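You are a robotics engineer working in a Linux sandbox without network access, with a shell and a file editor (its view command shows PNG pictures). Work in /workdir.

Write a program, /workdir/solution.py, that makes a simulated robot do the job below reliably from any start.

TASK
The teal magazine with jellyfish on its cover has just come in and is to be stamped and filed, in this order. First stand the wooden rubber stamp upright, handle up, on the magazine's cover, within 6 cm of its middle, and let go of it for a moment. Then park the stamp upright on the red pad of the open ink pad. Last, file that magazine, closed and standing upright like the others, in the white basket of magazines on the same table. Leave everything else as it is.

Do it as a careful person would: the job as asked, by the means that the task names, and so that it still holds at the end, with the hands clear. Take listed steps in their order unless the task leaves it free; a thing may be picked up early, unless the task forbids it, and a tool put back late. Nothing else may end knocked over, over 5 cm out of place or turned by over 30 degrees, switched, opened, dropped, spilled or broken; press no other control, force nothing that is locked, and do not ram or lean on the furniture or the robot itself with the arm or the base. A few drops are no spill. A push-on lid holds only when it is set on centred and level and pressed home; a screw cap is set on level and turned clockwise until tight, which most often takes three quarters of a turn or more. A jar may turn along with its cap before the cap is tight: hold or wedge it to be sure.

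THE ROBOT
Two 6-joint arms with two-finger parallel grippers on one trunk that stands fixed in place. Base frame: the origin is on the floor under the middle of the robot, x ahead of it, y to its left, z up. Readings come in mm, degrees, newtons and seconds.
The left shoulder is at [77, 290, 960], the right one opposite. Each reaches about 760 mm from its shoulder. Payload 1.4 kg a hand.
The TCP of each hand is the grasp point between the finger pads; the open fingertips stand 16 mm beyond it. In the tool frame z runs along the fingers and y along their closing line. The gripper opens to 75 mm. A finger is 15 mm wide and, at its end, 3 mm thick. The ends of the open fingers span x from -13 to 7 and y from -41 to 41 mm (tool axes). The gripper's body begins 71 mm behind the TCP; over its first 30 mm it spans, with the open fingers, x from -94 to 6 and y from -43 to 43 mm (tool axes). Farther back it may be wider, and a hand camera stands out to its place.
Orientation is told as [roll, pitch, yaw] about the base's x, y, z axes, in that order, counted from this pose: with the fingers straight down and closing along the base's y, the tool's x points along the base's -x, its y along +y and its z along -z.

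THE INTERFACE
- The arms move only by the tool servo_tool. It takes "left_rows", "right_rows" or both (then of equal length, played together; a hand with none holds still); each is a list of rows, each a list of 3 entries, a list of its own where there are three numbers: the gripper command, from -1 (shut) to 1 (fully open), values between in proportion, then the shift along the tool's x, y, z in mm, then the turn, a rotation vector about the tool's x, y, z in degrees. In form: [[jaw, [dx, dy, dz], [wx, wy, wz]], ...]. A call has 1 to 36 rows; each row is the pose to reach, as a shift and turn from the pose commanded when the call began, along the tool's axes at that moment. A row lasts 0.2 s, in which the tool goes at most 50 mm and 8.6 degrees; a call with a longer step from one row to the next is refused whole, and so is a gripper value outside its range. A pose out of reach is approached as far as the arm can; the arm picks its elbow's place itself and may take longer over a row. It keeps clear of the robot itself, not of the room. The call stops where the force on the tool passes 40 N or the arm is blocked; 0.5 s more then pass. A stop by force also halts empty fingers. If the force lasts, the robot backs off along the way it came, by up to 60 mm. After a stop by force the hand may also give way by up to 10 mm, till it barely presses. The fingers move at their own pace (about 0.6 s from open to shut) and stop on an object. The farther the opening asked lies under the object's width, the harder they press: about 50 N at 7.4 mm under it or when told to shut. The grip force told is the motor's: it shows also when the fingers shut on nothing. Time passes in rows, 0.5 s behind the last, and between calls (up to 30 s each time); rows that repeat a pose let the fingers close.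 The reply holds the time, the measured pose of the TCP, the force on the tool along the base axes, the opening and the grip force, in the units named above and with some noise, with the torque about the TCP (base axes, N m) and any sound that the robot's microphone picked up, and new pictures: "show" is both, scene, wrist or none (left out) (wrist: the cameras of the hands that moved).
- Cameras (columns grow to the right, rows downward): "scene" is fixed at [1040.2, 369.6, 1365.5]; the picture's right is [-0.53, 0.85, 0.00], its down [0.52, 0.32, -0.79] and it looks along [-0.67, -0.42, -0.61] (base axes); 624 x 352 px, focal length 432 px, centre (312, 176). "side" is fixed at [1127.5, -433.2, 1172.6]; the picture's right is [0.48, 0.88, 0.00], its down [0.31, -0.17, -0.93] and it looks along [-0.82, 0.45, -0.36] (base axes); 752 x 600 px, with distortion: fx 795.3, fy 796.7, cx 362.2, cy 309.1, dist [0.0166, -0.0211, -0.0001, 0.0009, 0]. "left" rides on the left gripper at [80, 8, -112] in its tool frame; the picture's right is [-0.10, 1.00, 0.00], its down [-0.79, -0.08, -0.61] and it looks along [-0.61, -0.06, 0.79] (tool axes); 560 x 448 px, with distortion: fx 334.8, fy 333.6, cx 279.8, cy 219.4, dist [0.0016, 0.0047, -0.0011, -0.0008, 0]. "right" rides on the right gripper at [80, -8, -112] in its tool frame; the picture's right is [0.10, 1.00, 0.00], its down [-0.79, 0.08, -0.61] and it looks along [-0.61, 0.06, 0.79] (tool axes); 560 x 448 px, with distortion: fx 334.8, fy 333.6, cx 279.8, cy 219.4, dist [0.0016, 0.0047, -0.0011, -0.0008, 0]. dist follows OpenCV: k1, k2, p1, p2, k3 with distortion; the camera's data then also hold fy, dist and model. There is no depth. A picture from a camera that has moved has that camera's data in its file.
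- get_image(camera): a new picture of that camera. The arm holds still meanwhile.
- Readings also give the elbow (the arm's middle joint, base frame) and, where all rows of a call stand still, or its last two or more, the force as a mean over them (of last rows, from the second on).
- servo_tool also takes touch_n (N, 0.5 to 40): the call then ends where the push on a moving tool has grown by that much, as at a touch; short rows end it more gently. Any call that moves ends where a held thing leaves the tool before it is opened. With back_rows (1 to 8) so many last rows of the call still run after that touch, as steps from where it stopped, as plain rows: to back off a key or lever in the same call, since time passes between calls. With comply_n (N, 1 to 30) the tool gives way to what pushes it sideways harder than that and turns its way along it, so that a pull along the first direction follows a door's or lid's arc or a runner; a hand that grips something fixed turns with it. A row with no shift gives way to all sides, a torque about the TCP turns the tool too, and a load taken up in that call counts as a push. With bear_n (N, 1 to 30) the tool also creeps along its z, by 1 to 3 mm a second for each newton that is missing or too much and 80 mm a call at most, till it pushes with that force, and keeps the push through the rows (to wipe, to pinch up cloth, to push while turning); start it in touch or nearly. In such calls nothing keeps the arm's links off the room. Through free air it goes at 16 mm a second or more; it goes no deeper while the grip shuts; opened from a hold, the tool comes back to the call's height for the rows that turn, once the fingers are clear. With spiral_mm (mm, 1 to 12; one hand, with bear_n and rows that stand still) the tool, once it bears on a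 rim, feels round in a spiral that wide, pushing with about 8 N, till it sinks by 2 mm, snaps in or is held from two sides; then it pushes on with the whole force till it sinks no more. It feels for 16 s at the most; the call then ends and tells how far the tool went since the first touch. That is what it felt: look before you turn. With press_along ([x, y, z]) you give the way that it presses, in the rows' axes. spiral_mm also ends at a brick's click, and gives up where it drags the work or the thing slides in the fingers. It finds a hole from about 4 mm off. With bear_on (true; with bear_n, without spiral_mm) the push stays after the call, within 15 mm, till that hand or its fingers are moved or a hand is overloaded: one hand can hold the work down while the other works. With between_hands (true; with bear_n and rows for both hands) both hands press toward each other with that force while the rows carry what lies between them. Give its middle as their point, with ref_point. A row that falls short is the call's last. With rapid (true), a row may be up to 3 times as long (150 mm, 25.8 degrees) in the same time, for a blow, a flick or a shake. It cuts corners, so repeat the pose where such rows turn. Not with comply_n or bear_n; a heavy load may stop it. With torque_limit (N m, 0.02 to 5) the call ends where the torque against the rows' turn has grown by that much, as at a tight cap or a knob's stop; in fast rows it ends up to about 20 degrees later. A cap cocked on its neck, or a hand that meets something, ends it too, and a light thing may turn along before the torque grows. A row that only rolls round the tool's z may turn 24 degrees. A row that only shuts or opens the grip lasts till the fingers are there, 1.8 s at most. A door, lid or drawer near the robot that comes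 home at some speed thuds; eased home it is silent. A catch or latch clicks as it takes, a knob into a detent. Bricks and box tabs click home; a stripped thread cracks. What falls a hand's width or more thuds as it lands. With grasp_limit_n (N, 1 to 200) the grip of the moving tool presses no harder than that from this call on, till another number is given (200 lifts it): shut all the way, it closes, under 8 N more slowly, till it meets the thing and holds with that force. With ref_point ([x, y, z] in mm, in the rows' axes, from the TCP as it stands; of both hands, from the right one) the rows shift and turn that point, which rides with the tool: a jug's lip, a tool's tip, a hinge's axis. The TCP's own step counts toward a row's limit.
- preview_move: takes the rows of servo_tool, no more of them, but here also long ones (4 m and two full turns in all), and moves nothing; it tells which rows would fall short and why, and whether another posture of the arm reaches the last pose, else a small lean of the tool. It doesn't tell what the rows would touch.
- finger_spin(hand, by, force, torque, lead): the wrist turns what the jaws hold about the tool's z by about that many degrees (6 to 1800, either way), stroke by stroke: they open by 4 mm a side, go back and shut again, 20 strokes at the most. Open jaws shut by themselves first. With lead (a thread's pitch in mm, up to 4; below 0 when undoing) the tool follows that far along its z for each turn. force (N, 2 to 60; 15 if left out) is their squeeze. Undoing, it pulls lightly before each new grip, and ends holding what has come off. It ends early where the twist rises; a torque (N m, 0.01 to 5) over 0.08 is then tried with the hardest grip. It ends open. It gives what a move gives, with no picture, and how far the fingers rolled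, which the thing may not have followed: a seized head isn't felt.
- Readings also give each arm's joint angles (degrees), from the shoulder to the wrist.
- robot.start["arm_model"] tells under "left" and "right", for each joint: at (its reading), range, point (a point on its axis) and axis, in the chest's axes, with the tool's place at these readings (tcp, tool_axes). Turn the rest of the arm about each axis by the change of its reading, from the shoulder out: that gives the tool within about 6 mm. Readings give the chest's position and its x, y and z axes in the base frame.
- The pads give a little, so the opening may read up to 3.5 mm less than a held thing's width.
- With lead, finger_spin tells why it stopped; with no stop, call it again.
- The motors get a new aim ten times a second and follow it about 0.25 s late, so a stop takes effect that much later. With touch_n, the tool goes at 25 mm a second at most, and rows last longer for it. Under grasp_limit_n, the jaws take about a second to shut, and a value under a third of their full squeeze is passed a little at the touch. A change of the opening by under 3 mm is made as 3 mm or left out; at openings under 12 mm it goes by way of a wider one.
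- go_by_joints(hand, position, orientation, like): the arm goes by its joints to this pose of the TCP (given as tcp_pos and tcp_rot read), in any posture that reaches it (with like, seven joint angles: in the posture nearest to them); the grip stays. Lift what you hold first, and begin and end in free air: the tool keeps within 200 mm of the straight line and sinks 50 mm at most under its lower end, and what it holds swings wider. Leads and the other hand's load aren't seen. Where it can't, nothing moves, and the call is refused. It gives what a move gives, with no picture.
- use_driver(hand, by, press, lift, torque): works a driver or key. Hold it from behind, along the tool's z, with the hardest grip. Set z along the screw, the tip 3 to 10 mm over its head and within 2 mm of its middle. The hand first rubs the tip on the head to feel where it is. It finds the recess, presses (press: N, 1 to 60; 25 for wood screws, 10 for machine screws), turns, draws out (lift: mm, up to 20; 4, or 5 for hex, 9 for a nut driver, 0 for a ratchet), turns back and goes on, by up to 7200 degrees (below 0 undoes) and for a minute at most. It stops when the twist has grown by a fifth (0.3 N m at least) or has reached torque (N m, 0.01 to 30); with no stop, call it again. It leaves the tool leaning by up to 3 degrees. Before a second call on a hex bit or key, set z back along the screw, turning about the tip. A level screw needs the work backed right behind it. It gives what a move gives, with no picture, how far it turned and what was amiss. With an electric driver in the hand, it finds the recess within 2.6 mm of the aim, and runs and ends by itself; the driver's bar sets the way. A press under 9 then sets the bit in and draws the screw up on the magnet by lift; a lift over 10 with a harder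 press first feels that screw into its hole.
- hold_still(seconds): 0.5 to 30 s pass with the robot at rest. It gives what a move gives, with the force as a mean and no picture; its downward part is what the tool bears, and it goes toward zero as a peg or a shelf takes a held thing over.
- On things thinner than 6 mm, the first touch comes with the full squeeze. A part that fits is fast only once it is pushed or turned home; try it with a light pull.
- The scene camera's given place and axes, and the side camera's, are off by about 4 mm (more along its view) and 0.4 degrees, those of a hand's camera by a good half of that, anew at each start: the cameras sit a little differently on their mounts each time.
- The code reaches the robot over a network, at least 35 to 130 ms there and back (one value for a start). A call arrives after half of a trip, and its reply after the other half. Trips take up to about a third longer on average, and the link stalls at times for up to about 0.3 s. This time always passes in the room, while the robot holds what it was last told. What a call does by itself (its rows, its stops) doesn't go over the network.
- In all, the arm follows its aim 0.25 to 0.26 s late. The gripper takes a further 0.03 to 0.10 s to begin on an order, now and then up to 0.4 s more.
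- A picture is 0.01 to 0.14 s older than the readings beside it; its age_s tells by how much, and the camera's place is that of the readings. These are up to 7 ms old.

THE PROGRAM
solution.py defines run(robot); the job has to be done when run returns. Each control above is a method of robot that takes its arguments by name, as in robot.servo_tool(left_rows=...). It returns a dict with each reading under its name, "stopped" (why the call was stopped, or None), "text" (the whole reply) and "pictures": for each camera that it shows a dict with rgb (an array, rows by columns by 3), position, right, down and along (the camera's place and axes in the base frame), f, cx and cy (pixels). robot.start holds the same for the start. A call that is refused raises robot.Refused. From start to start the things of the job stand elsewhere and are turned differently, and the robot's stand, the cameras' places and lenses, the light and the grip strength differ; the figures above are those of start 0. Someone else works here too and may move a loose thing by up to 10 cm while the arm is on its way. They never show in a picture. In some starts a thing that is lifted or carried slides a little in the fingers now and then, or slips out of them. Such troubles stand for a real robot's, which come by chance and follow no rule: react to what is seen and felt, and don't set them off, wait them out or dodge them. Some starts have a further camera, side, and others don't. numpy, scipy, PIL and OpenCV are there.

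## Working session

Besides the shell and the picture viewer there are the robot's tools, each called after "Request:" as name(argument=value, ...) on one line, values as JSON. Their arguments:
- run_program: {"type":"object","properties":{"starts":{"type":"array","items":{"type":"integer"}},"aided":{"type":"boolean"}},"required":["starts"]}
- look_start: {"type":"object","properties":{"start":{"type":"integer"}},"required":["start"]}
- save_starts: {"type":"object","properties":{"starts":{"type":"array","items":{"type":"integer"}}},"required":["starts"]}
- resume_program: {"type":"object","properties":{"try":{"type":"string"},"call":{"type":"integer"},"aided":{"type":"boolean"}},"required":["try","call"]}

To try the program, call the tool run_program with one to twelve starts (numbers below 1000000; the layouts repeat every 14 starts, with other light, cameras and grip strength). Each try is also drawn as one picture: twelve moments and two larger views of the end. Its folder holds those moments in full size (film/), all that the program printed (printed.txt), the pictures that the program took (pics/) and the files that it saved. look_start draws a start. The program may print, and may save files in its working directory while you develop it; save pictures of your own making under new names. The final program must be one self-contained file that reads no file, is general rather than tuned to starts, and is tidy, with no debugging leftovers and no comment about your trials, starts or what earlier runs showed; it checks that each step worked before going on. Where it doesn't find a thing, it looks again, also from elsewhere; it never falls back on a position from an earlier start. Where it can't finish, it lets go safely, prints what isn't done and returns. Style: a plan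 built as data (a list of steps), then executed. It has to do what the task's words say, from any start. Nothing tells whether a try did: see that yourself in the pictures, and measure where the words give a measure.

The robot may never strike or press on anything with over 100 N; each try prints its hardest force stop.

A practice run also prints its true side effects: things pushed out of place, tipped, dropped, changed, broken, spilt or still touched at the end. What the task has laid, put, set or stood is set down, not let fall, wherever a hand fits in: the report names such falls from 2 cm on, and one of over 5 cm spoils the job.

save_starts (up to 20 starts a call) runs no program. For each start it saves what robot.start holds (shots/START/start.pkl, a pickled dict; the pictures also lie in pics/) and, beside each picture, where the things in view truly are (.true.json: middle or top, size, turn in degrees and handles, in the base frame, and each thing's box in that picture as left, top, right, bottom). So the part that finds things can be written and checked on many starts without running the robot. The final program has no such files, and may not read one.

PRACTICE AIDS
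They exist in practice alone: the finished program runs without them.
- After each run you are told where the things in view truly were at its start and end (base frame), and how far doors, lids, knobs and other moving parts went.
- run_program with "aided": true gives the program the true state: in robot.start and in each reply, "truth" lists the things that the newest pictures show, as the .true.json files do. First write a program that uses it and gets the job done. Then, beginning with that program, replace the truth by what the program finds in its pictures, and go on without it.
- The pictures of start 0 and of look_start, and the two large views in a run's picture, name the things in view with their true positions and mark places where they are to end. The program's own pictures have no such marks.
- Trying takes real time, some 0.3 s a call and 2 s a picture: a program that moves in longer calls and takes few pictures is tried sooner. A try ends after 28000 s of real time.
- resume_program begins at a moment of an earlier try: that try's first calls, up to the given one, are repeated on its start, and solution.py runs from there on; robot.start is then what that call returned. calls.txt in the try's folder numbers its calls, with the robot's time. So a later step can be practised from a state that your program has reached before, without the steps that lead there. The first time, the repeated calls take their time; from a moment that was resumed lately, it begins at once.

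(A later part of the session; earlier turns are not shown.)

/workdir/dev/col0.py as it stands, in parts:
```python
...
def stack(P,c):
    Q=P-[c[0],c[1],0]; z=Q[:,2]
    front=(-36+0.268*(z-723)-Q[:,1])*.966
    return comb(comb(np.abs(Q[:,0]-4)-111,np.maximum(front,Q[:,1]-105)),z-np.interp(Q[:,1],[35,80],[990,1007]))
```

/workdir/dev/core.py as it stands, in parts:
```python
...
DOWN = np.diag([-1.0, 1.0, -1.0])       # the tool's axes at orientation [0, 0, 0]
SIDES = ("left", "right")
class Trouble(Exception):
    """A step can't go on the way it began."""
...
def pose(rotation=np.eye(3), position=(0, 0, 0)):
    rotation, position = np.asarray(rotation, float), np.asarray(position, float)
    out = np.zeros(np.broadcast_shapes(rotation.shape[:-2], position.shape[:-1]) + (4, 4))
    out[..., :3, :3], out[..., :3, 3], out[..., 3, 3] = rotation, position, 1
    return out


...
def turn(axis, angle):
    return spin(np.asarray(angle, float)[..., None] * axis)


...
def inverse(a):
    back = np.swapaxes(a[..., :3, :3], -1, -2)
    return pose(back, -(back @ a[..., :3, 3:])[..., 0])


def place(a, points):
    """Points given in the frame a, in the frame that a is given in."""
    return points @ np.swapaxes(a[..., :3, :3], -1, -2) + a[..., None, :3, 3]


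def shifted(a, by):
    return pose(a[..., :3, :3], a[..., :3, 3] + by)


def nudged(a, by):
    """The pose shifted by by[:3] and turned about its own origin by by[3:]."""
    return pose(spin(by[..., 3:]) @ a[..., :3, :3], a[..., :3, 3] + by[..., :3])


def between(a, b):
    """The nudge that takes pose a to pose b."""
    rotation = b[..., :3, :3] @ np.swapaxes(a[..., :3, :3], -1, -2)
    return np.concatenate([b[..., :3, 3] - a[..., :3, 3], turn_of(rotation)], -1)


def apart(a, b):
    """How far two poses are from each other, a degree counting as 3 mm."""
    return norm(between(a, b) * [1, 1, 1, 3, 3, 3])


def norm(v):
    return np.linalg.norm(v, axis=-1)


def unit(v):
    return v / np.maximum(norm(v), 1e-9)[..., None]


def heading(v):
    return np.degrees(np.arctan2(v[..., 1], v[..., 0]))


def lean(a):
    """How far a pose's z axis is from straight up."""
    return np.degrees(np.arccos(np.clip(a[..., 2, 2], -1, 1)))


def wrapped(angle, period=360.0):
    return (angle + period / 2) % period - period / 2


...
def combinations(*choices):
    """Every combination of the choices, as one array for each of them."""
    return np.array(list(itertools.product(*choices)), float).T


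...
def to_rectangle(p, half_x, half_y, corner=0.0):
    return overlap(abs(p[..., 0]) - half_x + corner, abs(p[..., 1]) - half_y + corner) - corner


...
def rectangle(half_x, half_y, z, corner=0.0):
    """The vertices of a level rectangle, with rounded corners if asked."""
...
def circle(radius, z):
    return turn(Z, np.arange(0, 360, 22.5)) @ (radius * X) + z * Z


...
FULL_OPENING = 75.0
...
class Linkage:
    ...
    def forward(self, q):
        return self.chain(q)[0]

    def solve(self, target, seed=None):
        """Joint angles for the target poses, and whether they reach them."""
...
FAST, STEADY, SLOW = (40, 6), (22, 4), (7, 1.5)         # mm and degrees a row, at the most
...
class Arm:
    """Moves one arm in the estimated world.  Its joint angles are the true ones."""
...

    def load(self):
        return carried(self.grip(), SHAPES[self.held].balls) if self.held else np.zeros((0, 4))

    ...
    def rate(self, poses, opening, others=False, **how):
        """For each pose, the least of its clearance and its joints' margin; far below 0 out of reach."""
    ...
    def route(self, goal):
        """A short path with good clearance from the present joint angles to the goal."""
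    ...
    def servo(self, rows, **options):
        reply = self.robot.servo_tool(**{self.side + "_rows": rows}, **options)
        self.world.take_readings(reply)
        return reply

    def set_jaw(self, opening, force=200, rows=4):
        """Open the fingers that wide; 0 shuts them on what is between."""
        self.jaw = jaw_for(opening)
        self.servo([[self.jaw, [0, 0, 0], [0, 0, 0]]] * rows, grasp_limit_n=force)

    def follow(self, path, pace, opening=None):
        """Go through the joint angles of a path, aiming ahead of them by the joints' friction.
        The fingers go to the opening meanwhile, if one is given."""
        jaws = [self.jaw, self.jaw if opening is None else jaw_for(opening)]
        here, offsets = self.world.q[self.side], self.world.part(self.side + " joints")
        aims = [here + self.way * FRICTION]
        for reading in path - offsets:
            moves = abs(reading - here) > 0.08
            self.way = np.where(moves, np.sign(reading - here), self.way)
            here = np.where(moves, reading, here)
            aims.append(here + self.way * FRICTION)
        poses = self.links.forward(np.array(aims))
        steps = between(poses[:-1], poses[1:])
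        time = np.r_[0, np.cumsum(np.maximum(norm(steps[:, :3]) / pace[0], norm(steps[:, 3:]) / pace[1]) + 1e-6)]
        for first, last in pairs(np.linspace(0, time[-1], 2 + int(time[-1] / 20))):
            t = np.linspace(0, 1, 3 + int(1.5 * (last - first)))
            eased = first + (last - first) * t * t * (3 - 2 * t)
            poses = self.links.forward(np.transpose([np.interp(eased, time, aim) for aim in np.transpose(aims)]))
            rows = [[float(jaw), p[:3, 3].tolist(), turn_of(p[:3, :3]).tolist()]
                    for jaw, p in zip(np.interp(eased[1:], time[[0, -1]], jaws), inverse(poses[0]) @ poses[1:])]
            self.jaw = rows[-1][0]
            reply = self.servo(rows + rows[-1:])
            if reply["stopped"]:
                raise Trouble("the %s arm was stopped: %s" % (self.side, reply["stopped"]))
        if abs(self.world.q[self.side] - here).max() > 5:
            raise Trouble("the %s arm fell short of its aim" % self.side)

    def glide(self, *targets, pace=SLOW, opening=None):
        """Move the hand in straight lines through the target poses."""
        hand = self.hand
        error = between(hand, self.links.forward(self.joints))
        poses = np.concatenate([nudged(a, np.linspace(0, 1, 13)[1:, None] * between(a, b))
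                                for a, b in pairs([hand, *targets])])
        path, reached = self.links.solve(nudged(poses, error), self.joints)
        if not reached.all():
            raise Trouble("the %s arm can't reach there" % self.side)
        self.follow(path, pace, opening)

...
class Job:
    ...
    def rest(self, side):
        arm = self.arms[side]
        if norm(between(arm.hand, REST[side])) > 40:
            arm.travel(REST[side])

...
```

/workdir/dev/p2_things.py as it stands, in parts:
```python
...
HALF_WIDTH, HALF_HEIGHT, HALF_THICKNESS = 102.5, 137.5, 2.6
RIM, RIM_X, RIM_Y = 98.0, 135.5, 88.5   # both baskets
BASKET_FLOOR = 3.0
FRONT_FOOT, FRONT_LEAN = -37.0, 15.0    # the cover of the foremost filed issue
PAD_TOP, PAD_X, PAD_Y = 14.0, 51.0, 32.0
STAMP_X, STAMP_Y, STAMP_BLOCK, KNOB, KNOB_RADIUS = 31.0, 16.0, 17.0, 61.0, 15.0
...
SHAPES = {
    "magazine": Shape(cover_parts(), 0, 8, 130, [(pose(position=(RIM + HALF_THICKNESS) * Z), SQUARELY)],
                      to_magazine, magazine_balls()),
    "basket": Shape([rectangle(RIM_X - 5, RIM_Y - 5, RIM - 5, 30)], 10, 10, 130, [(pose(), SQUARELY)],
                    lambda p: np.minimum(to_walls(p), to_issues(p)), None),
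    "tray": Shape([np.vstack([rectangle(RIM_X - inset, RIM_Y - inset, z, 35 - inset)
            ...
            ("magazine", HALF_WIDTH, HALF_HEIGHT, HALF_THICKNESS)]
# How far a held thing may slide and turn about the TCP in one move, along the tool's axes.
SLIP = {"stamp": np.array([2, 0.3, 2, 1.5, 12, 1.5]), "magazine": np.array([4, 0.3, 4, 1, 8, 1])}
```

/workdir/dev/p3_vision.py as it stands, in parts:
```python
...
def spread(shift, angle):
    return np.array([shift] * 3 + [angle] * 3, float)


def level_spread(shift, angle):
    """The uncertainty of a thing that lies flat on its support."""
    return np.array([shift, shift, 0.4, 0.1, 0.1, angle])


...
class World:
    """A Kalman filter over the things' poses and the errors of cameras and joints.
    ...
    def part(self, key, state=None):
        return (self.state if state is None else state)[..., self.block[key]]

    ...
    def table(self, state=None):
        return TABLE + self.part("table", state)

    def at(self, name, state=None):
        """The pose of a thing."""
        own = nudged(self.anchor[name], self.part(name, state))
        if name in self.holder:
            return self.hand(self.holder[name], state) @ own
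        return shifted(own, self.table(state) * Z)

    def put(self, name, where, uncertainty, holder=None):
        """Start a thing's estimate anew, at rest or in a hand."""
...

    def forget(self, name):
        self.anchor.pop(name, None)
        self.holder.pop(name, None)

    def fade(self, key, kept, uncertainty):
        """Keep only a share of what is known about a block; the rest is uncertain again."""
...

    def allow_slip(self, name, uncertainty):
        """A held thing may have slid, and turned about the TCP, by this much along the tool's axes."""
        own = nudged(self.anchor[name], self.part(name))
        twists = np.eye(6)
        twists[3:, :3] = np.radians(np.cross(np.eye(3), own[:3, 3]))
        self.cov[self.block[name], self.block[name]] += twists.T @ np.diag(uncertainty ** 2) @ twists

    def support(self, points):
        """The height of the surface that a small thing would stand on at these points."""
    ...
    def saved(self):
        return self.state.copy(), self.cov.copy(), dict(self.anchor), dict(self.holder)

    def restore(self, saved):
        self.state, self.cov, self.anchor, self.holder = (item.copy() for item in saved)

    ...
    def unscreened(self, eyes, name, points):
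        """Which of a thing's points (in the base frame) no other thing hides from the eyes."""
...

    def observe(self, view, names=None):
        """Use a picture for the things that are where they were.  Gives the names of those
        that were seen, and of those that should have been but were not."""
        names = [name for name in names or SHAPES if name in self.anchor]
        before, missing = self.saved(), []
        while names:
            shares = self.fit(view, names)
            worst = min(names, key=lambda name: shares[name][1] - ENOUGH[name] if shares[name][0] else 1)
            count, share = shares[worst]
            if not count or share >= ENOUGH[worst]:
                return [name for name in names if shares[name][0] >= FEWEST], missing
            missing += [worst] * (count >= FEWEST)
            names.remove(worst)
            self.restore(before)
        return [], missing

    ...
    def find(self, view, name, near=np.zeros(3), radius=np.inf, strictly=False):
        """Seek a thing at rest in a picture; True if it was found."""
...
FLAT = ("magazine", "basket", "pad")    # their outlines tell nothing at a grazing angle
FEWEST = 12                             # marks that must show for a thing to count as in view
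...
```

```bash
cd /workdir/dev && mkdir -p v1 && cp p[0-9]_*.py wrap.py core.py v1/ && python3 - <<'E'
import re
def sub(f,a,b):
    s=open(f).read(); assert s.count(a)==1,(f,a,s.count(a)); open(f,'w').write(s.replace(a,b))
sub('p2_things.py','''# How far a held thing may slide and turn about the TCP in one move, along the tool's axes.
SLIP = {"stamp": np.array([2, 0.3, 2, 1.5, 12, 1.5]), "magazine": np.array([4, 0.3, 4, 1, 8, 1])}
''','''
# force: of the grip; widths: the openings at which the fingers hold the thing; lift: how far it is
# raised at first; slip: how far it may slide and turn about the TCP in one move (tool axes).
Hold = namedtuple("Hold", "force widths lift slip")
HOLDS = {"stamp": Hold(30, (12, 34), 35, np.array([2, 0.3, 2, 1.5, 12, 1.5])),
         "magazine": Hold(200, (1.5, 9), 70, np.array([4, 0.3, 4, 1, 8, 1]))}
''')
sub('p3_vision.py','''    def allow_slip(self, name, uncertainty):
        """A held thing may have slid, and turned about the TCP, by this much along the tool's axes."""
''','''    def allow_slip(self, name, times=1):
        """A held thing may have slid, and turned about the TCP."""
''')
sub('p3_vision.py','''        self.cov[self.block[name], self.block[name]] += twists.T @ np.diag(uncertainty ** 2) @ twists
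''','''        twists *= times * HOLDS[name].slip[:, None]
        self.cov[self.block[name], self.block[name]] += twists.T @ twists
''')
sub('p3_vision.py','''    def forget(self, name):
        self.anchor.pop(name, None)
        self.holder.pop(name, None)

''','')
sub('p3_vision.py','''        names = [name for name in names or SHAPES if name in self.anchor]
        before, missing = self.saved(), []
''','''        names = [name for name in SHAPES if name in self.anchor]
        before, missing = self.saved(), set()
''')
sub('p3_vision.py','def observe(self, view, names=None):','def observe(self, view):')
sub('p3_vision.py','''                return [name for name in names if shares[name][0] >= FEWEST], missing
            missing += [worst] * (count >= FEWEST)
''','''                return {name for name in names if shares[name][0] >= FEWEST}, missing
            if count >= FEWEST:
                missing.add(worst)
''')
sub('p3_vision.py','        return [], missing','        return set(), missing')
sub('p4_motion.py','''    def load(self):
''','''    def grips(self, name):
        low, high = HOLDS[name].widths
        return low < self.opening < high

    def load(self):
''')
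sub('p4_motion.py','''        here, offsets = self.world.q[self.side], self.world.part(self.side + " joints")
''','''        here, offsets = self.world.q[self.side], self.world.part(self.side + " joints")
        if self.held:
            self.world.allow_slip(self.held)
''')
sub('p4_motion.py','''            raise Trouble("the %s arm fell short of its aim" % self.side)
''','''            raise Trouble("the %s arm fell short of its aim" % self.side)
        if self.held and not self.grips(self.held):
            raise Trouble("the %s has slipped from the fingers" % self.held)
''')
s=open('p4_motion.py').read()
s=s[:s.index('    def glide(')]+'''    def glide(self, target, opening=None):
        """Move the hand slowly in a straight line to a pose."""
        poses = nudged(self.hand, np.linspace(0, 1, 13)[1:, None] * between(self.hand, target))
        error = between(self.hand, self.links.forward(self.joints))
        path, reached = self.links.solve(nudged(poses, error), self.joints)
        if not reached.all():
            raise Trouble("the %s arm can't reach there" % self.side)
        self.follow(path, SLOW, opening)

    def settle(self, target):
        """Glide to a pose and correct until the hand has come to rest on it."""
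        for _ in range(3):
            if norm(between(self.hand, target) * [1, 1, 1, 1.5, 1.5, 1.5]) < 2.5:
                break
            self.glide(target)

    def travel(self, target, short=0):
        """Take the hand to a pose by a free way, or stop so far short of it."""
        goal, reached = self.links.solve(target)
        if not reached:
            raise Trouble("the %s arm can't reach there" % self.side)
        if apart(self.hand, target) > 1.5 * short:
            path = self.route(goal)
            far = np.flatnonzero(apart(self.links.forward(path), target) >= short)
            self.follow(path[:far[-1] + 1], STEADY if self.held else FAST)

    def retreat(self):
        """Draw the hand out of a tight place in a straight line, no farther than it needs."""
        back, lengths = -self.hand[:3, 2], np.arange(0, 151, 10)[:, None]
        ways = unit(np.array([back, back * [1, 1, 0], back + Z, Z, Z + 0.15 * Y]))
        poses = shifted(self.hand, lengths[..., None] * ways)
        value = self.rate(poses, self.opening, load=self.load())
        score = 2 * np.minimum.accumulate(value) + np.minimum(value, 20) - lengths / 25
        length, way = np.unravel_index(np.argmax(score), score.shape)
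        if length:
            self.glide(poses[length, way])

    def lower(self):
        """Go straight down until something is touched."""
        down = -self.hand[2, :3]
        self.servo([[self.jaw, (10 * k * down).tolist(), [0, 0, 0]] for k in range(1, 37)], touch_n=8)

'''
open('p4_motion.py','w').write(s)
E
cat > p5_job.py <<'E'
# ---------------------------------------------------------------- the job

def tilted(azimuth, tilt, roll):
    """A hand's rotation: fingers down, leaning out toward the azimuth, rolled about themselves."""
    return turn(Z, azimuth) @ turn(Y, -np.asarray(tilt)) @ DOWN @ turn(Z, roll)


def backed(hand, by):
    return hand @ pose(position=-by * Z)


REST = {"left": pose(tilted(20, 30, 0), (310, 390, 1090)),
        "right": pose(tilted(-20, 30, 0), (310, -390, 1090))}
LOOKOUTS = [("right", (420, -60)), ("right", (430, -330)), ("left", (450, 130)), ("right", (600, -150))]
NEARBY = 130.0                          # how far around its place a missing thing is sought first
STAND_OFF = 100.0                       # how far short of its aim an arm stops to look again
KNOB_OPENING, EDGE_OPENING = 46.0, 56.0
EDGE_GRIP = np.transpose([-Y, -Z, X])   # fingers along the magazine's head edge, camera inward

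# origin: the thing's pose before; grip: its pose in the hand; way: the hand's poses and openings.
Taking = namedtuple("Taking", "origin grip way")


class Job:
    def __init__(self, robot):
        self.robot, self.world = robot, World(robot.start)
        self.arms = {side: Arm(robot, self.world, side) for side in SIDES}
        self.sure = set()               # things that a hand's camera has seen where they are
        self.doubted = set()            # things that were missed once already
        self.taking = None

    # -- seeing

    def seek(self, view, name, anywhere):
        """Find a thing that a picture does not show in its place; True if it was found."""
        world = self.world
        if anywhere:
            under = name == "tray" and "magazine" in world.anchor
            return world.find(view, name, *((world.at("magazine")[:3, 3], NEARBY) if under else ()))
        before, old, coarse = world.saved(), world.at(name), view.camera == "scene"
        if not world.find(view, name, old[:3, 3], NEARBY, strictly=coarse):
            return False
        if coarse and apart(old, world.at(name)) < 15:
            world.restore(before)
        else:
            self.sure.discard(name)
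        return True

    def study(self, view, wanted, anywhere=False, settled=()):
        """Update the estimate with a picture.  Gives the things that it shows, and those
        that it should show but does not."""
        seen, missing = self.world.observe(view)
        for name in SHAPES:
            lost = anywhere and name in wanted
            moved = name in missing and (name in wanted or view.camera == "scene")
            if (lost or moved) and name not in {*seen, *settled, *self.world.holder}:
                seen |= {name} if self.seek(view, name, lost) else set()
        if view.camera in SIDES:
            self.sure |= seen
        return seen, missing - seen

    def look(self, cameras, wanted, anywhere=False):
        """Study a new picture of each camera.  Gives the things seen, and the wanted ones missed."""
        seen, missed = set(), set()
        for camera in cameras:
            view = self.world.view(camera, self.robot.get_image(camera=camera))
            shown, missing = self.study(view, wanted, anywhere, seen)
            seen, missed = seen | shown, missed | missing
        return seen, (missed - seen) & set(wanted)

    def sees(self, cameras, name, anywhere=False):
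        return name in self.look(cameras, [name], anywhere)[0]

    def confirm(self, cameras, names):
        """Look for things at their places.  Only the first miss counts: a camera may be dazzled."""
        for name in self.look(cameras, names)[1] - self.doubted:
            self.doubted.add(name)
            self.sure.discard(name)
            raise Trouble("the %s is not where it was" % name)

    def watch(self, arm, points, name=None, distances=(250, 320, 400), facing=Z):
        """Take a hand to a new place from which its camera has a good view of the points."""
        azimuth, tilt, roll, distance = combinations(range(-60, 91, 15), range(0, 76, 15), (-45, 0, 45), distances)
        mount, rotation = self.world.mount[arm.side], tilted(azimuth, tilt, roll)
        sight = mount[:3, 3] + distance[:, None] * (mount[:3, :3] @ unit(np.array([0, -0.3, 1])))
        hands = pose(rotation, points.mean(0) - (rotation @ sight[..., None])[..., 0])
        value = arm.rate(hands, FULL_OPENING, others=True, load=arm.load())
        hands, value, distance = (a[value > 10] for a in (hands, value, distance))
        if not len(hands):
            return
        ahead = place(inverse(hands @ mount), points)
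        across, down = np.moveaxis(ahead[..., :2] / np.maximum(ahead[..., 2:], 1), -1, 0)
        shown = (abs(across) < 0.75) & (down > -0.6) & (down < np.where(abs(across) < 0.2, 0.2, -0.15))
        shown &= self.world.unscreened((hands @ mount)[:, None, :3, 3], name, points)
        square = np.minimum(unit((hands @ mount)[:, :3, 3] - points.mean(0)) @ facing, 0.8)
        away = apart(arm.hand, hands)
        arm.travel(hands[np.argmax(shown.mean(1) + 1.5 * square + value / 100 - distance / 2000
                                   - away / 3000 - (away < 80))])

    def inspect(self, name, side):
        """Look closely at a thing's place with a hand's camera; True if it is there or nearby."""
        where = self.world.at(name)
        if not side:
            side = "left" if where[1, 3] > 180 and lean(where) < 45 and not self.arms["left"].held else "right"
        points = place(where, np.vstack(SHAPES[name].parts))
        self.watch(self.use_only(side), points[::1 + len(points) // 24], name,
                   facing=where[:3, 2] if name in FLAT else Z)
        return self.sees([side], name)

    def locate(self, name, side=None):
        """Have a hand's camera see a thing at rest: where it was, or else wherever it is."""
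        if name in self.world.anchor and (self.inspect(name, side) or self.inspect(name, side)):
            return
        if self.sees(["scene"], name, anywhere=True) and self.inspect(name, side):
            return
        for other, spot in LOOKOUTS:
            self.watch(self.use_only(other), circle(90, self.world.table()) + [*spot, 0], distances=(330, 400))
            if self.sees([other], name, anywhere=True):
                self.inspect(name, side)
                return
        raise Trouble("the %s is nowhere to be seen" % name)

    def make_sure_of(self, *names):
        for name in names:
            if name not in self.sure:
                self.locate(name)

    def survey(self):
        """Find all things, with the first pictures and then with a closer look."""
        if not self.world.anchor:
            for camera in ("scene", "right", "left"):
                self.study(self.world.view(camera, self.robot.start), SHAPES.keys() - self.world.anchor.keys(), True)
            self.sure -= {"pad", "stamp"}
        self.make_sure_of(*SHAPES)

    def all_found(self):
        return self.sure >= SHAPES.keys()

    def rests(self, name, cameras, as_asked):
        """Whether a thing is let go and rests as asked, by the estimate and then by a new look."""
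        if name in self.world.holder or not as_asked():
            return False
        if not self.sees(cameras, name):
            self.locate(name)
        return as_asked()

    # -- handling

    def is_resting(self, side):
        return apart(self.arms[side].hand, REST[side]) < 70

    def use_only(self, side):
        """Get the other arm out of the way, unless it holds something; gives this one."""
        other = self.arms[SIDES[side == "left"]]
        if not other.held and not self.is_resting(other.side):
            other.travel(REST[other.side])
        return self.arms[side]

    def close_in(self, arm, cameras, names, aim, stages):
        """Take the hand through the poses aim(stage), looking on the way and after each of them:
        things may be moved, or slide in the fingers."""
        planned = aim(stages[-1])
        legs = [(functools.partial(arm.travel, short=STAND_OFF), stages[0]), (arm.travel, stages[0])]
        for move, stage in legs + [(arm.settle, stage) for stage in stages[1:]]:
            move(aim(stage))
            self.confirm(cameras, names)
            if apart(planned, aim(stages[-1])) > 30:
                raise Trouble("the %s has shifted" % " or the ".join(names))

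    def take(self, arm, name, outside, moves, grip):
        """Shut the fingers on a thing after these (pose, opening) moves, and lift it."""
        way = [(outside, arm.opening), (arm.hand, arm.opening), *moves]
        self.taking = Taking(self.world.at(name), grip, way)
        self.sure.discard(name)
        self.doubted.discard(name)
        for hand, opening in moves:
            arm.glide(hand, opening)
        arm.set_jaw(0, HOLDS[name].force, rows=7)
        if not arm.grips(name):
            raise Trouble("the fingers did not meet the %s" % name)
        self.world.put(name, arm.hand @ grip, spread(2.5, 2), arm.side)
        arm.glide(shifted(arm.hand, HOLDS[name].lift * Z))

    def let_go(self, arm, opening, where, uncertainty):
        """Open the fingers; the thing is then expected at this pose."""
        self.sure.discard(arm.held)
        self.doubted.discard(arm.held)
        self.world.put(arm.held, where, uncertainty)
        arm.set_jaw(opening, rows=8)

    def put_back(self, arm):
        """Undo the taking of the held thing."""
        slid = self.taking.grip @ inverse(arm.grip())
        (hand, opening), *way_out = [(hand @ slid, opening) for hand, opening in self.taking.way[::-1]]
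        arm.travel(shifted(hand, HOLDS[arm.held].lift * Z))
        arm.glide(hand)
        self.let_go(arm, opening, self.taking.origin, level_spread(8, 5))
        for hand, opening in way_out:
            arm.glide(hand, opening)

    def landing(self, name):
        """Where a thing that has left the fingers has most likely come to rest."""
        world, where = self.world, self.world.at(name)
        if name == "stamp":
            foot = where[:3, 3] * [1, 1, 0]
            return pose(turn(Z, heading(where[:3, 0])), foot + world.support(foot[None]) * Z), level_spread(8, 8)
        if norm((where - self.slot(0))[:2, 3]) < 60 and lean(where) > 60:
            return self.slot(0, leaning=FRONT_LEAN + 2), np.array([6, 8, 2, 3, 1, 3])
        return self.taking.origin, level_spread(15, 8)

    def recover(self):
        """After trouble: feel what the hands still hold, and draw them out of tight places."""
        for arm in self.arms.values():
            if arm.held:
                arm.set_jaw(0, HOLDS[arm.held].force, rows=6)
            if arm.held and arm.grips(arm.held):
                self.world.allow_slip(arm.held, times=2)
            elif arm.held:
                self.let_go(arm, 22, *self.landing(arm.held))
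            elif arm.jaw < -0.9:
                arm.set_jaw(KNOB_OPENING)
            arm.retreat()
            if not arm.held and arm.jaw < 1:
                arm.set_jaw(FULL_OPENING)

    def clear_hands(self):
        """Put back what is still held, or else set it down on the spot, and take the hands away."""
        for arm in self.arms.values():
            try:
                if arm.held:
                    self.put_back(arm)
            except Trouble:
                if arm.held:
                    arm.lower()
                    self.let_go(arm, FULL_OPENING, self.world.at(arm.held), spread(10, 10))
                raise
        for side in SIDES:
            self.use_only(side)

    def hands_are_clear(self):
        return not self.world.holder and all(map(self.is_resting, SIDES))

    # -- the stamp

    def stand_on(self, target, arm):
        """The frame in which the stamp is to stand on the magazine, the pad or a free spot of the table."""
        world = self.world
        if target == "table":
            x, y = combinations(range(340, 451, 20), range(-350, 201, 25))
            spots = np.stack([x, y, 0 * x + world.table()], -1)
            room = np.minimum(world.distance(spots + RIM / 2 * Z, ["stamp"]), 120)
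            return pose(position=spots[np.argmax(room - norm(spots[:, :2] - [390, -100]) / 8)])
        where = world.at(target)
        if target == "pad":
            return pose(turn(Z, heading(where[:3, 0])), where[:3, 3] + PAD_TOP * Z)
        nearer = unit((arm.links.points[0] - where[:3, 3]) * [1, 1, 0])
        return pose(position=where[:3, 3] + 30 * nearer + HALF_THICKNESS * Z)

    def rate_knob_grips(self, arm, hands):
        """How good these poses at the knob are, with the ways to them and up from them."""
        value = arm.rate(hands, KNOB_OPENING, without=["stamp"])
        for other in (backed(hands, 25), backed(hands, 50), shifted(hands, 30 * Z)):
            good = value > -5
            value[good] = np.minimum(value[good], arm.rate(other[good], KNOB_OPENING, without=["stamp"]))
        return value

    def choose_knob_grip(self, target):
        """The arm, and its hand's pose in the stamp's frame, that do best both here and at the target."""
        azimuths, best = np.arange(0, 360, 10.0), (-3, None, None)
        tilt, roll, depth, azimuth = (a.reshape(-1, len(azimuths)) for a in combinations(
            range(15, 66, 5), (0, -20, 20, -40, 40, 160, 180, 200), (0, 5, 10), azimuths))
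        grips = pose(tilted(azimuth, tilt, roll), KNOB * Z)
        grips = grips @ pose(position=depth[..., None] * unit(np.array([0.5, 0, -1])))
        misfit = (target == "pad") * np.maximum(abs(wrapped(azimuths - azimuths[:, None], 180)) - 8, 0)
        for arm in self.arms.values():
            here, there = (self.rate_knob_grips(arm, frame @ grips)
                           for frame in (self.world.at("stamp"), self.stand_on(target, arm)))
            there = (np.minimum(there, 18)[:, None] - misfit).max(-1)
            value = np.minimum(here, there) + 0.1 * (here + there) + 2 * (arm.side == "right")
            value -= abs(wrapped(roll, 180)) / 10 + depth / 4 + abs(tilt - 35) / 20
            if value.max() > best[0]:
                best = (value.max(), arm, grips.reshape(-1, 4, 4)[np.argmax(value)])
        return best[1:]

    def take_stamp(self, target):
        world = self.world
        if "stamp" in world.holder:
            return
        self.make_sure_of("tray", target, "stamp")
        for destination in (target, "table"):
            arm, grip = self.choose_knob_grip(destination)
            if arm:
                break
        else:
            raise Trouble("the fingers have no room at the stamp's knob")

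        def aim(by):
            return backed(world.at("stamp") @ grip, by)

        self.use_only(arm.side).set_jaw(KNOB_OPENING)
        self.close_in(arm, [arm.side], ["stamp"], aim, (50, 25, 0))
        arm.settle(aim(0))
        self.take(arm, "stamp", aim(50), [], inverse(arm.hand) @ world.at("stamp"))
        self.confirm([arm.side, "scene"], ["stamp"])

    def set_stamp(self, target):
        """Stand the stamp on the target; if this grip can't, on the table, to be taken anew."""
        world, yaws = self.world, np.arange(0, 360, 4.0)
        arm = self.arms[world.holder["stamp"]]
        self.make_sure_of(target)
        for destination in (target, "table"):
            value = self.rate_knob_grips(arm, self.stand_on(destination, arm) @ pose(turn(Z, yaws)) @ inverse(arm.grip()))
            misfit = (destination == "pad") * abs(wrapped(yaws, 180))
            value -= np.maximum(misfit - 8, 0.2 * misfit) + apart(arm.hand, pose(turn(Z, yaws)) @ inverse(arm.grip())) * 0
            if value.max() > -5:
                break
        else:
            return self.put_back(arm)
        turned = turn(Z, yaws[np.argmax(value)])

        def aim(height):
            return self.stand_on(destination, arm) @ pose(turned, height * Z) @ inverse(arm.grip())

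        self.close_in(arm, [arm.side, "scene"], ["stamp", target], aim, (35, 12))
        arm.glide(aim(-3))
        frame = self.stand_on(destination, arm)
        foot = world.at("stamp")[:3, 3] * [1, 1, 0] + frame[2, 3] * Z
        self.let_go(arm, KNOB_OPENING + 8, pose(frame[:3, :3] @ turned, foot), level_spread(4, 5))
        arm.glide(backed(arm.hand, 50))
        arm.set_jaw(FULL_OPENING)

    def stamp_stands_on(self, target):
        def as_asked():
            own = inverse(self.world.at(target)) @ self.world.at("stamp")
            if target == "magazine":
                return lean(own) < 10 and norm(own[:2, 3]) < 52 and abs(own[2, 3] - HALF_THICKNESS) < 8
            foot = place(own, rectangle(STAMP_X, STAMP_Y, 0))
            return lean(own) < 10 and to_rectangle(foot, PAD_X, PAD_Y).max() < 1

        side = min(SIDES, key=lambda side: norm((self.world.hand(side) - self.world.at("stamp"))[:3, 3]))
        return self.rests("stamp", [side], as_asked)

    # -- the magazine

    def slot(self, height, skew=0.0, leaning=8.0):
        """The magazine's pose before the filed issues, its foot so high over the basket's floor;
        skew turns it in its own plane."""
        rotation, sine = turn(X, 90 - leaning) @ turn(Z, skew), np.sin(np.radians(skew))
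        foot = [1 + 25 * sine, FRONT_FOOT - 12 + 0.1 * height, BASKET_FLOOR + height + HALF_WIDTH * abs(sine)]
        return self.world.at("basket") @ pose(rotation, foot + rotation @ Y * HALF_HEIGHT)

    def tipped(self, angle):
        """The magazine's pose when its spine is raised and it rests on the tray's far rim."""
        lying = self.world.at("magazine")
        rim = place(inverse(lying) @ self.world.at("tray"), np.array([[RIM_X - 5, 0, RIM]]))[0]
        pivot = pose(position=[min(rim[0], HALF_WIDTH), 0, -HALF_THICKNESS])
        return lying @ pivot @ pose(turn(Y, angle)) @ inverse(pivot)

    def choose_edge_grip(self, arm):
        """The hand's pose in the magazine's frame, open and shut, and the angle between the two."""
        inward, inset, swing, pitch, bank, sink = combinations(
            (30, 40, 50), (18, 24, 30), (0, -10, -20), range(14, 35, 4), (0, 6), (0, 5, 10))
        point = np.stack([inward - HALF_WIDTH, HALF_HEIGHT - inset, 0 * inward], -1)
        shut = pose(turn(Z, swing) @ EDGE_GRIP, point)
        opened = pose(turn(X, bank) @ turn(Y, pitch) @ shut[:, :3, :3], point - sink[:, None] * Z)
        lying = self.world.at("magazine")
        away = -(lying @ shut)[:, :3, 2]
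        value = np.min([arm.rate(shifted(lying @ opened, by * away), EDGE_OPENING) for by in (0, 20, 45, 70)]
                       + [arm.rate(hand, 24.0, without=["magazine"]) for hand in
                          (self.tipped(pitch) @ shut, self.slot(0) @ shut, self.slot(125) @ shut)], 0)
        score = np.minimum(value, 12) + value / 10 - pitch / 8 - bank / 4 + inward / 15 + inset / 4 - swing / 10
        best = np.argmax(score)
        if value[best] < 1:
            raise Trouble("the fingers have no room at the magazine's edge")
        return opened[best], shut[best], pitch[best]

    def take_magazine(self):
        world = self.world
        if "magazine" in world.holder:
            return
        self.make_sure_of("tray")
        self.locate("basket", "left")
        self.locate("magazine", "left")
        if lean(world.at("magazine")) > 10:
            raise Trouble("the magazine does not lie flat")
        arm = self.use_only("left")
        opened, shut, pitch = self.choose_edge_grip(arm)

        def aim(by):
            return shifted(world.at("magazine") @ opened, -by * (world.at("magazine") @ shut)[:3, 2])

        arm.set_jaw(EDGE_OPENING)
        self.close_in(arm, ["left", "scene"], ["magazine"], aim, (70, 45))
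        arm.settle(aim(0))
        halfway = nudged(opened, between(opened, shut) * [1, 1, 1, 0.5, 0.5, 0.5])
        moves = [(self.tipped(pitch / 2) @ halfway, 30), (shifted(self.tipped(pitch) @ shut, 12 * Z), 14)]
        self.take(arm, "magazine", aim(70), moves, inverse(shut))
        self.confirm(["scene"], ["magazine"])

    def choose_skew(self, arm):
        """The least skew with which the arm can lower the magazine, however it has turned in the fingers."""
        skews = np.arange(-24, 25, 2.0)
        hands = np.array([[self.slot(height, skew) for skew in skews] for height in (0, 45, 130)])
        value = arm.rate(hands @ inverse(arm.grip()), 24.0).min(0)
        best = np.argmax(np.minimum(value, 4) - abs(skews) / 4)
        return skews[best] if value[best] > 0 else None

    def file_magazine(self):
        """Lower the magazine before the filed issues; if this grip can't, put it back, to be taken anew."""
        world, arm = self.world, self.arms["left"]
        self.make_sure_of("basket")
        if self.choose_skew(arm) is None:
            return self.put_back(arm)

        def aim(height):
            return self.slot(height, self.choose_skew(arm) or 0) @ inverse(arm.grip())

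        self.use_only("left").travel(aim(130), short=STAND_OFF)
        points = np.vstack([place(self.slot(60), rectangle(HALF_WIDTH, HALF_HEIGHT, 8)),
                            place(world.at("basket"), rectangle(RIM_X, 30, RIM + 5) - 60 * Y)])
        self.watch(self.arms["right"], points, "magazine", (380, 450, 520), self.slot(60)[:3, 2])
        self.close_in(arm, ["right", "scene"], ["magazine", "basket"], aim, (130, 122, 45))
        arm.settle(aim(-1))
        self.let_go(arm, 22, *self.landing("magazine"))
        arm.glide(shifted(arm.hand, 75 * self.slot(0, leaning=FRONT_LEAN - 3)[:3, 1] - 10 * X))

    def magazine_is_filed(self):
        def as_asked():
            own = inverse(self.world.at("basket")) @ self.world.at("magazine")
            return (own[2, 1] > 0.88 and abs(own[0, 3]) < 25 and abs(own[1, 3]) < RIM_Y
                    and own[2, 3] < BASKET_FLOOR + HALF_HEIGHT + 10)

        return self.rests("magazine", ["right", "scene"], as_asked)


# ---------------------------------------------------------------- the plan
# A check or an action is a method of Job, followed by its arguments.

Step = namedtuple("Step", "goal check actions")
PLAN = [
    Step("find the things", (Job.all_found,), [(Job.survey,)]),
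    Step("stand the stamp on the magazine's cover", (Job.stamp_stands_on, "magazine"),
         [(Job.take_stamp, "magazine"), (Job.set_stamp, "magazine")]),
    Step("park the stamp on the ink pad", (Job.stamp_stands_on, "pad"),
         [(Job.take_stamp, "pad"), (Job.set_stamp, "pad")]),
    Step("file the magazine in the white basket", (Job.magazine_is_filed,),
         [(Job.take_magazine,), (Job.file_magazine,)]),
    Step("see that the stamp is still parked", (Job.stamp_stands_on, "pad"),
         [(Job.take_stamp, "pad"), (Job.set_stamp, "pad")]),
    Step("take the hands clear", (Job.hands_are_clear,), [(Job.clear_hands,)]),
]
TRIES = 7


def attempt(job, step, troubled=False):
    """Carry out a step until its check passes, beginning anew after trouble; False if it never does."""
    def call(method, *arguments):
        return method(job, *arguments)

    for actions in [step.actions] * TRIES + [[]]:
        try:
            if troubled:
                job.recover()
            troubled = False
            if call(*step.check):
                return True
            for action in actions:
                call(*action)
        except (Trouble, job.robot.Refused) as trouble:
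            print("Trouble in trying to %s: %s." % (step.goal, trouble))
            troubled = True
    return False


def run(robot):
    job = Job(robot)
    for number, step in enumerate(PLAN):
        if not attempt(job, step):
            cleared = step is not PLAN[-1] and attempt(job, PLAN[-1], troubled=True)
            print("Not done: %s." % "; ".join(left.goal for left in PLAN[number:len(PLAN) - cleared]))
            return
E
cat t10.py; cat rec.py; sed -n 1,60p t4.py; cat dv.py | head -60
```

```text
from dv import *
ims=[]
def look(w,v):
    seen,missing=w.observe(v)
    for n in SHAPES:
        if n in seen or (n in w.anchor and n not in missing): continue
        if n=='tray':
            if 'magazine' in w.anchor and w.find(v,n,w.at('magazine')[:3,3],130): seen.append(n+'*')
        elif w.find(v,n): seen.append(n+'*')
    return ' '.join(x[:2]+x[-1]*(x[-1]=='*') for x in seen)+''.join(' -'+x[:2] for x in missing)
for s in map(int,sys.argv[1:]):
    st=load(s); T=truth(s); t0=time.time(); w=World(st); out=[]
    for cam in ('scene','right','left'):
        v=w.view(cam,st); out.append(look(w,v))
        if cam!='scene': ims.append(overlay(w,v,st['pictures'][cam]['rgb']))
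    print(f'{s:6d}',errs(w,T),len(out[0].split()),out[1],'/',out[2],f'{time.time()-t0:.0f}s',flush=True)
sheet(ims[:6],3,k=0.75)
import pickle,glob,sys
import core
from core import *
from multiprocessing import Pool
np.set_printoptions(precision=2,suppress=True,linewidth=170)
def runs(*nums): return sorted(d for n in nums for d in glob.glob(f'/workdir/runs/{n:03d}_*'))
def obs(d): return pickle.load(open(d+'/obs.pkl','rb'))
def unpack(o):
    w=pickle.loads(o['world']); p=dict(o['pic']); p['rgb']=cv2.imdecode(p['rgb'],1)
    return w,View(o['camera'],p,w.casts),p['rgb']
def job(w):
    j=Job.__new__(Job); j.world=w; j.robot=None; j.arms={s:Arm(None,w,s) for s in SIDES}; return j
def pmap(f,xs):
    with Pool(2) as p: return [y for ys in p.map(f,xs,1) for y in ys]
from dv import *
np.set_printoptions(precision=2,suppress=True,linewidth=190)
out={}
def true_world(st,T):
    w=World(st); w.fade('table',0,np.array([0.1]))
    for n,t in T.items(): w.put(n,pose(turn(Z,t[3]),t[:3]),spread(0.3,0.1))
    return w
if __name__=='__main__':
  for s in list(range(28)):
    st=load(s); T=truth(s); w=true_world(st,T)
    for cam in ('scene','left','right'):
        v=w.view(cam,st)
        if cam=='scene': w.loosen('scene',spread(6,0.2))
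        sh=w.fit(v,list(T)); 
        print(s,cam,' '.join(f'{n[:3]} {c}/{x:.2f}' for n,(c,x) in sh.items()),(w.part('scene') if cam=='scene' else between(w.told[cam],w.hand(cam))).round(1)) if s<14 else 0
        rgb=st['pictures'][cam]['rgb']; logs=np.log(cv2.GaussianBlur(rgb.astype(np.float32),(0,0),0.7)+10)-w.casts[cam].astype(np.float32)
        for n in T:
            m=w.marks(v,n)
            if not len(m.points): continue
            px=w.project(v,n,m.points); d=np.maximum(1.5,(8 if SHAPES[n].tube else 1)*m.scale)[:,None]*m.normals
            out.setdefault((n,cam=='scene'),[]).append(np.stack([np.stack([sample(np.ascontiguousarray(logs[...,c]),px+k*d) for c in range(3)],-1) for k in (-1,0,1)],1))
  pickle.dump(out,open('prof.pkl','wb'))
  for (n,sc),L in sorted(out.items()):
    A=np.vstack(L); r,g,b=np.moveaxis(A,-1,0); print(n,'scene' if sc else 'hand',len(A))
    for nm,F in (('b',b),('b-r',b-r),('r+b-2g',r+b-2*g),('r-g',r-g),('g-b',g-b)):
        P=lambda x:np.percentile(x,[10,50,90])
        if SHAPES[n].tube and nm in('b','b-r','r+b-2g'): print('   ',nm,'centre',P(F[:,1]),'c-in',P(F[:,1]-F[:,0]),'c-out',P(F[:,1]-F[:,2]))
        if not SHAPES[n].tube and nm in (('b','b-r') if n=='magazine' else ('r-g','g-b')): print('   ',nm,'in',P(F[:,0]),'out',P(F[:,2]),'in-out',P(F[:,0]-F[:,2]))
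# dev helpers
import pickle,json,glob,time,sys
from core import *
np.set_printoptions(precision=1,suppress=True,linewidth=170)
def load(s): return pickle.load(open(f'/workdir/shots/{s}/start.pkl','rb'))
def truth(s):
    T={}
    for f in glob.glob(f'/workdir/shots/{s}/pics/*.true.json'):
        for t in json.load(open(f))['things']:
            if t['name']=='rubber stamp': T['stamp']=(*t['centre'][:2],720,t['yaw'])
            if t['name']=='ink pad' and 'top' in t: T['pad']=(*t['top'][:2],720,t['yaw'])
            if t['name']=='magazine' and t['tilt']==0: T['magazine']=(*t['centre'][:2],820.6,0)
    c=T['magazine']; T['tray']=(c[0]-50,c[1],720,0); T['basket']=(c[0]-80,c[1]+310,720,0)
    return T
COL=dict(magazine=(0,255,255),basket=(255,0,255),tray=(0,255,0),pad=(255,255,0),stamp=(255,0,0))
def overlay(w,view,rgb,k=1):
    I=np.ascontiguousarray((255*(rgb[:,:,::-1]/255.)**0.65).astype(np.uint8))
    if k!=1: I=cv2.resize(I,None,fx=k,fy=k,interpolation=cv2.INTER_CUBIC)
    for n in w.anchor:
        m=w.marks(view,n)
        if not len(m.points): continue
        off,found=w.edges(view,m,3)
        for p,f in zip(w.project(view,n,m.points),found):
            cv2.circle(I,tuple(np.round((p*k+(k-1)/2)*16).astype(int).tolist()),16,COL[n] if f else (0,0,255),-1,cv2.LINE_AA,4)
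    return I
def sheet(ims,n,path='/workdir/view/a.png',k=1):
    h=max(i.shape[0] for i in ims); w=max(i.shape[1] for i in ims)
    ims=[cv2.copyMakeBorder(i,0,h-i.shape[0],0,w-i.shape[1],0) for i in ims]
    while len(ims)%n: ims.append(np.zeros_like(ims[0]))
    I=np.vstack([np.hstack(ims[i:i+n]) for i in range(0,len(ims),n)])
    cv2.imwrite(path,I if k==1 else cv2.resize(I,None,fx=k,fy=k,interpolation=cv2.INTER_AREA))
def errs(w,T):
    out=[]
    for n in SHAPES:
        if n not in w.anchor: out.append(f'{n[:3]} ---------------'); continue
        a=w.at(n); d=a[:3,3]-T[n][:3]; y=wrapped(heading(a[:3,0])-T[n][3],360 if n in('magazine','basket') else 180)
        out.append(f'{n[:3]} {d[0]:4.0f}{d[1]:4.0f}{d[2]:3.0f}{y:5.1f}')
    return '|'.join(out)
```

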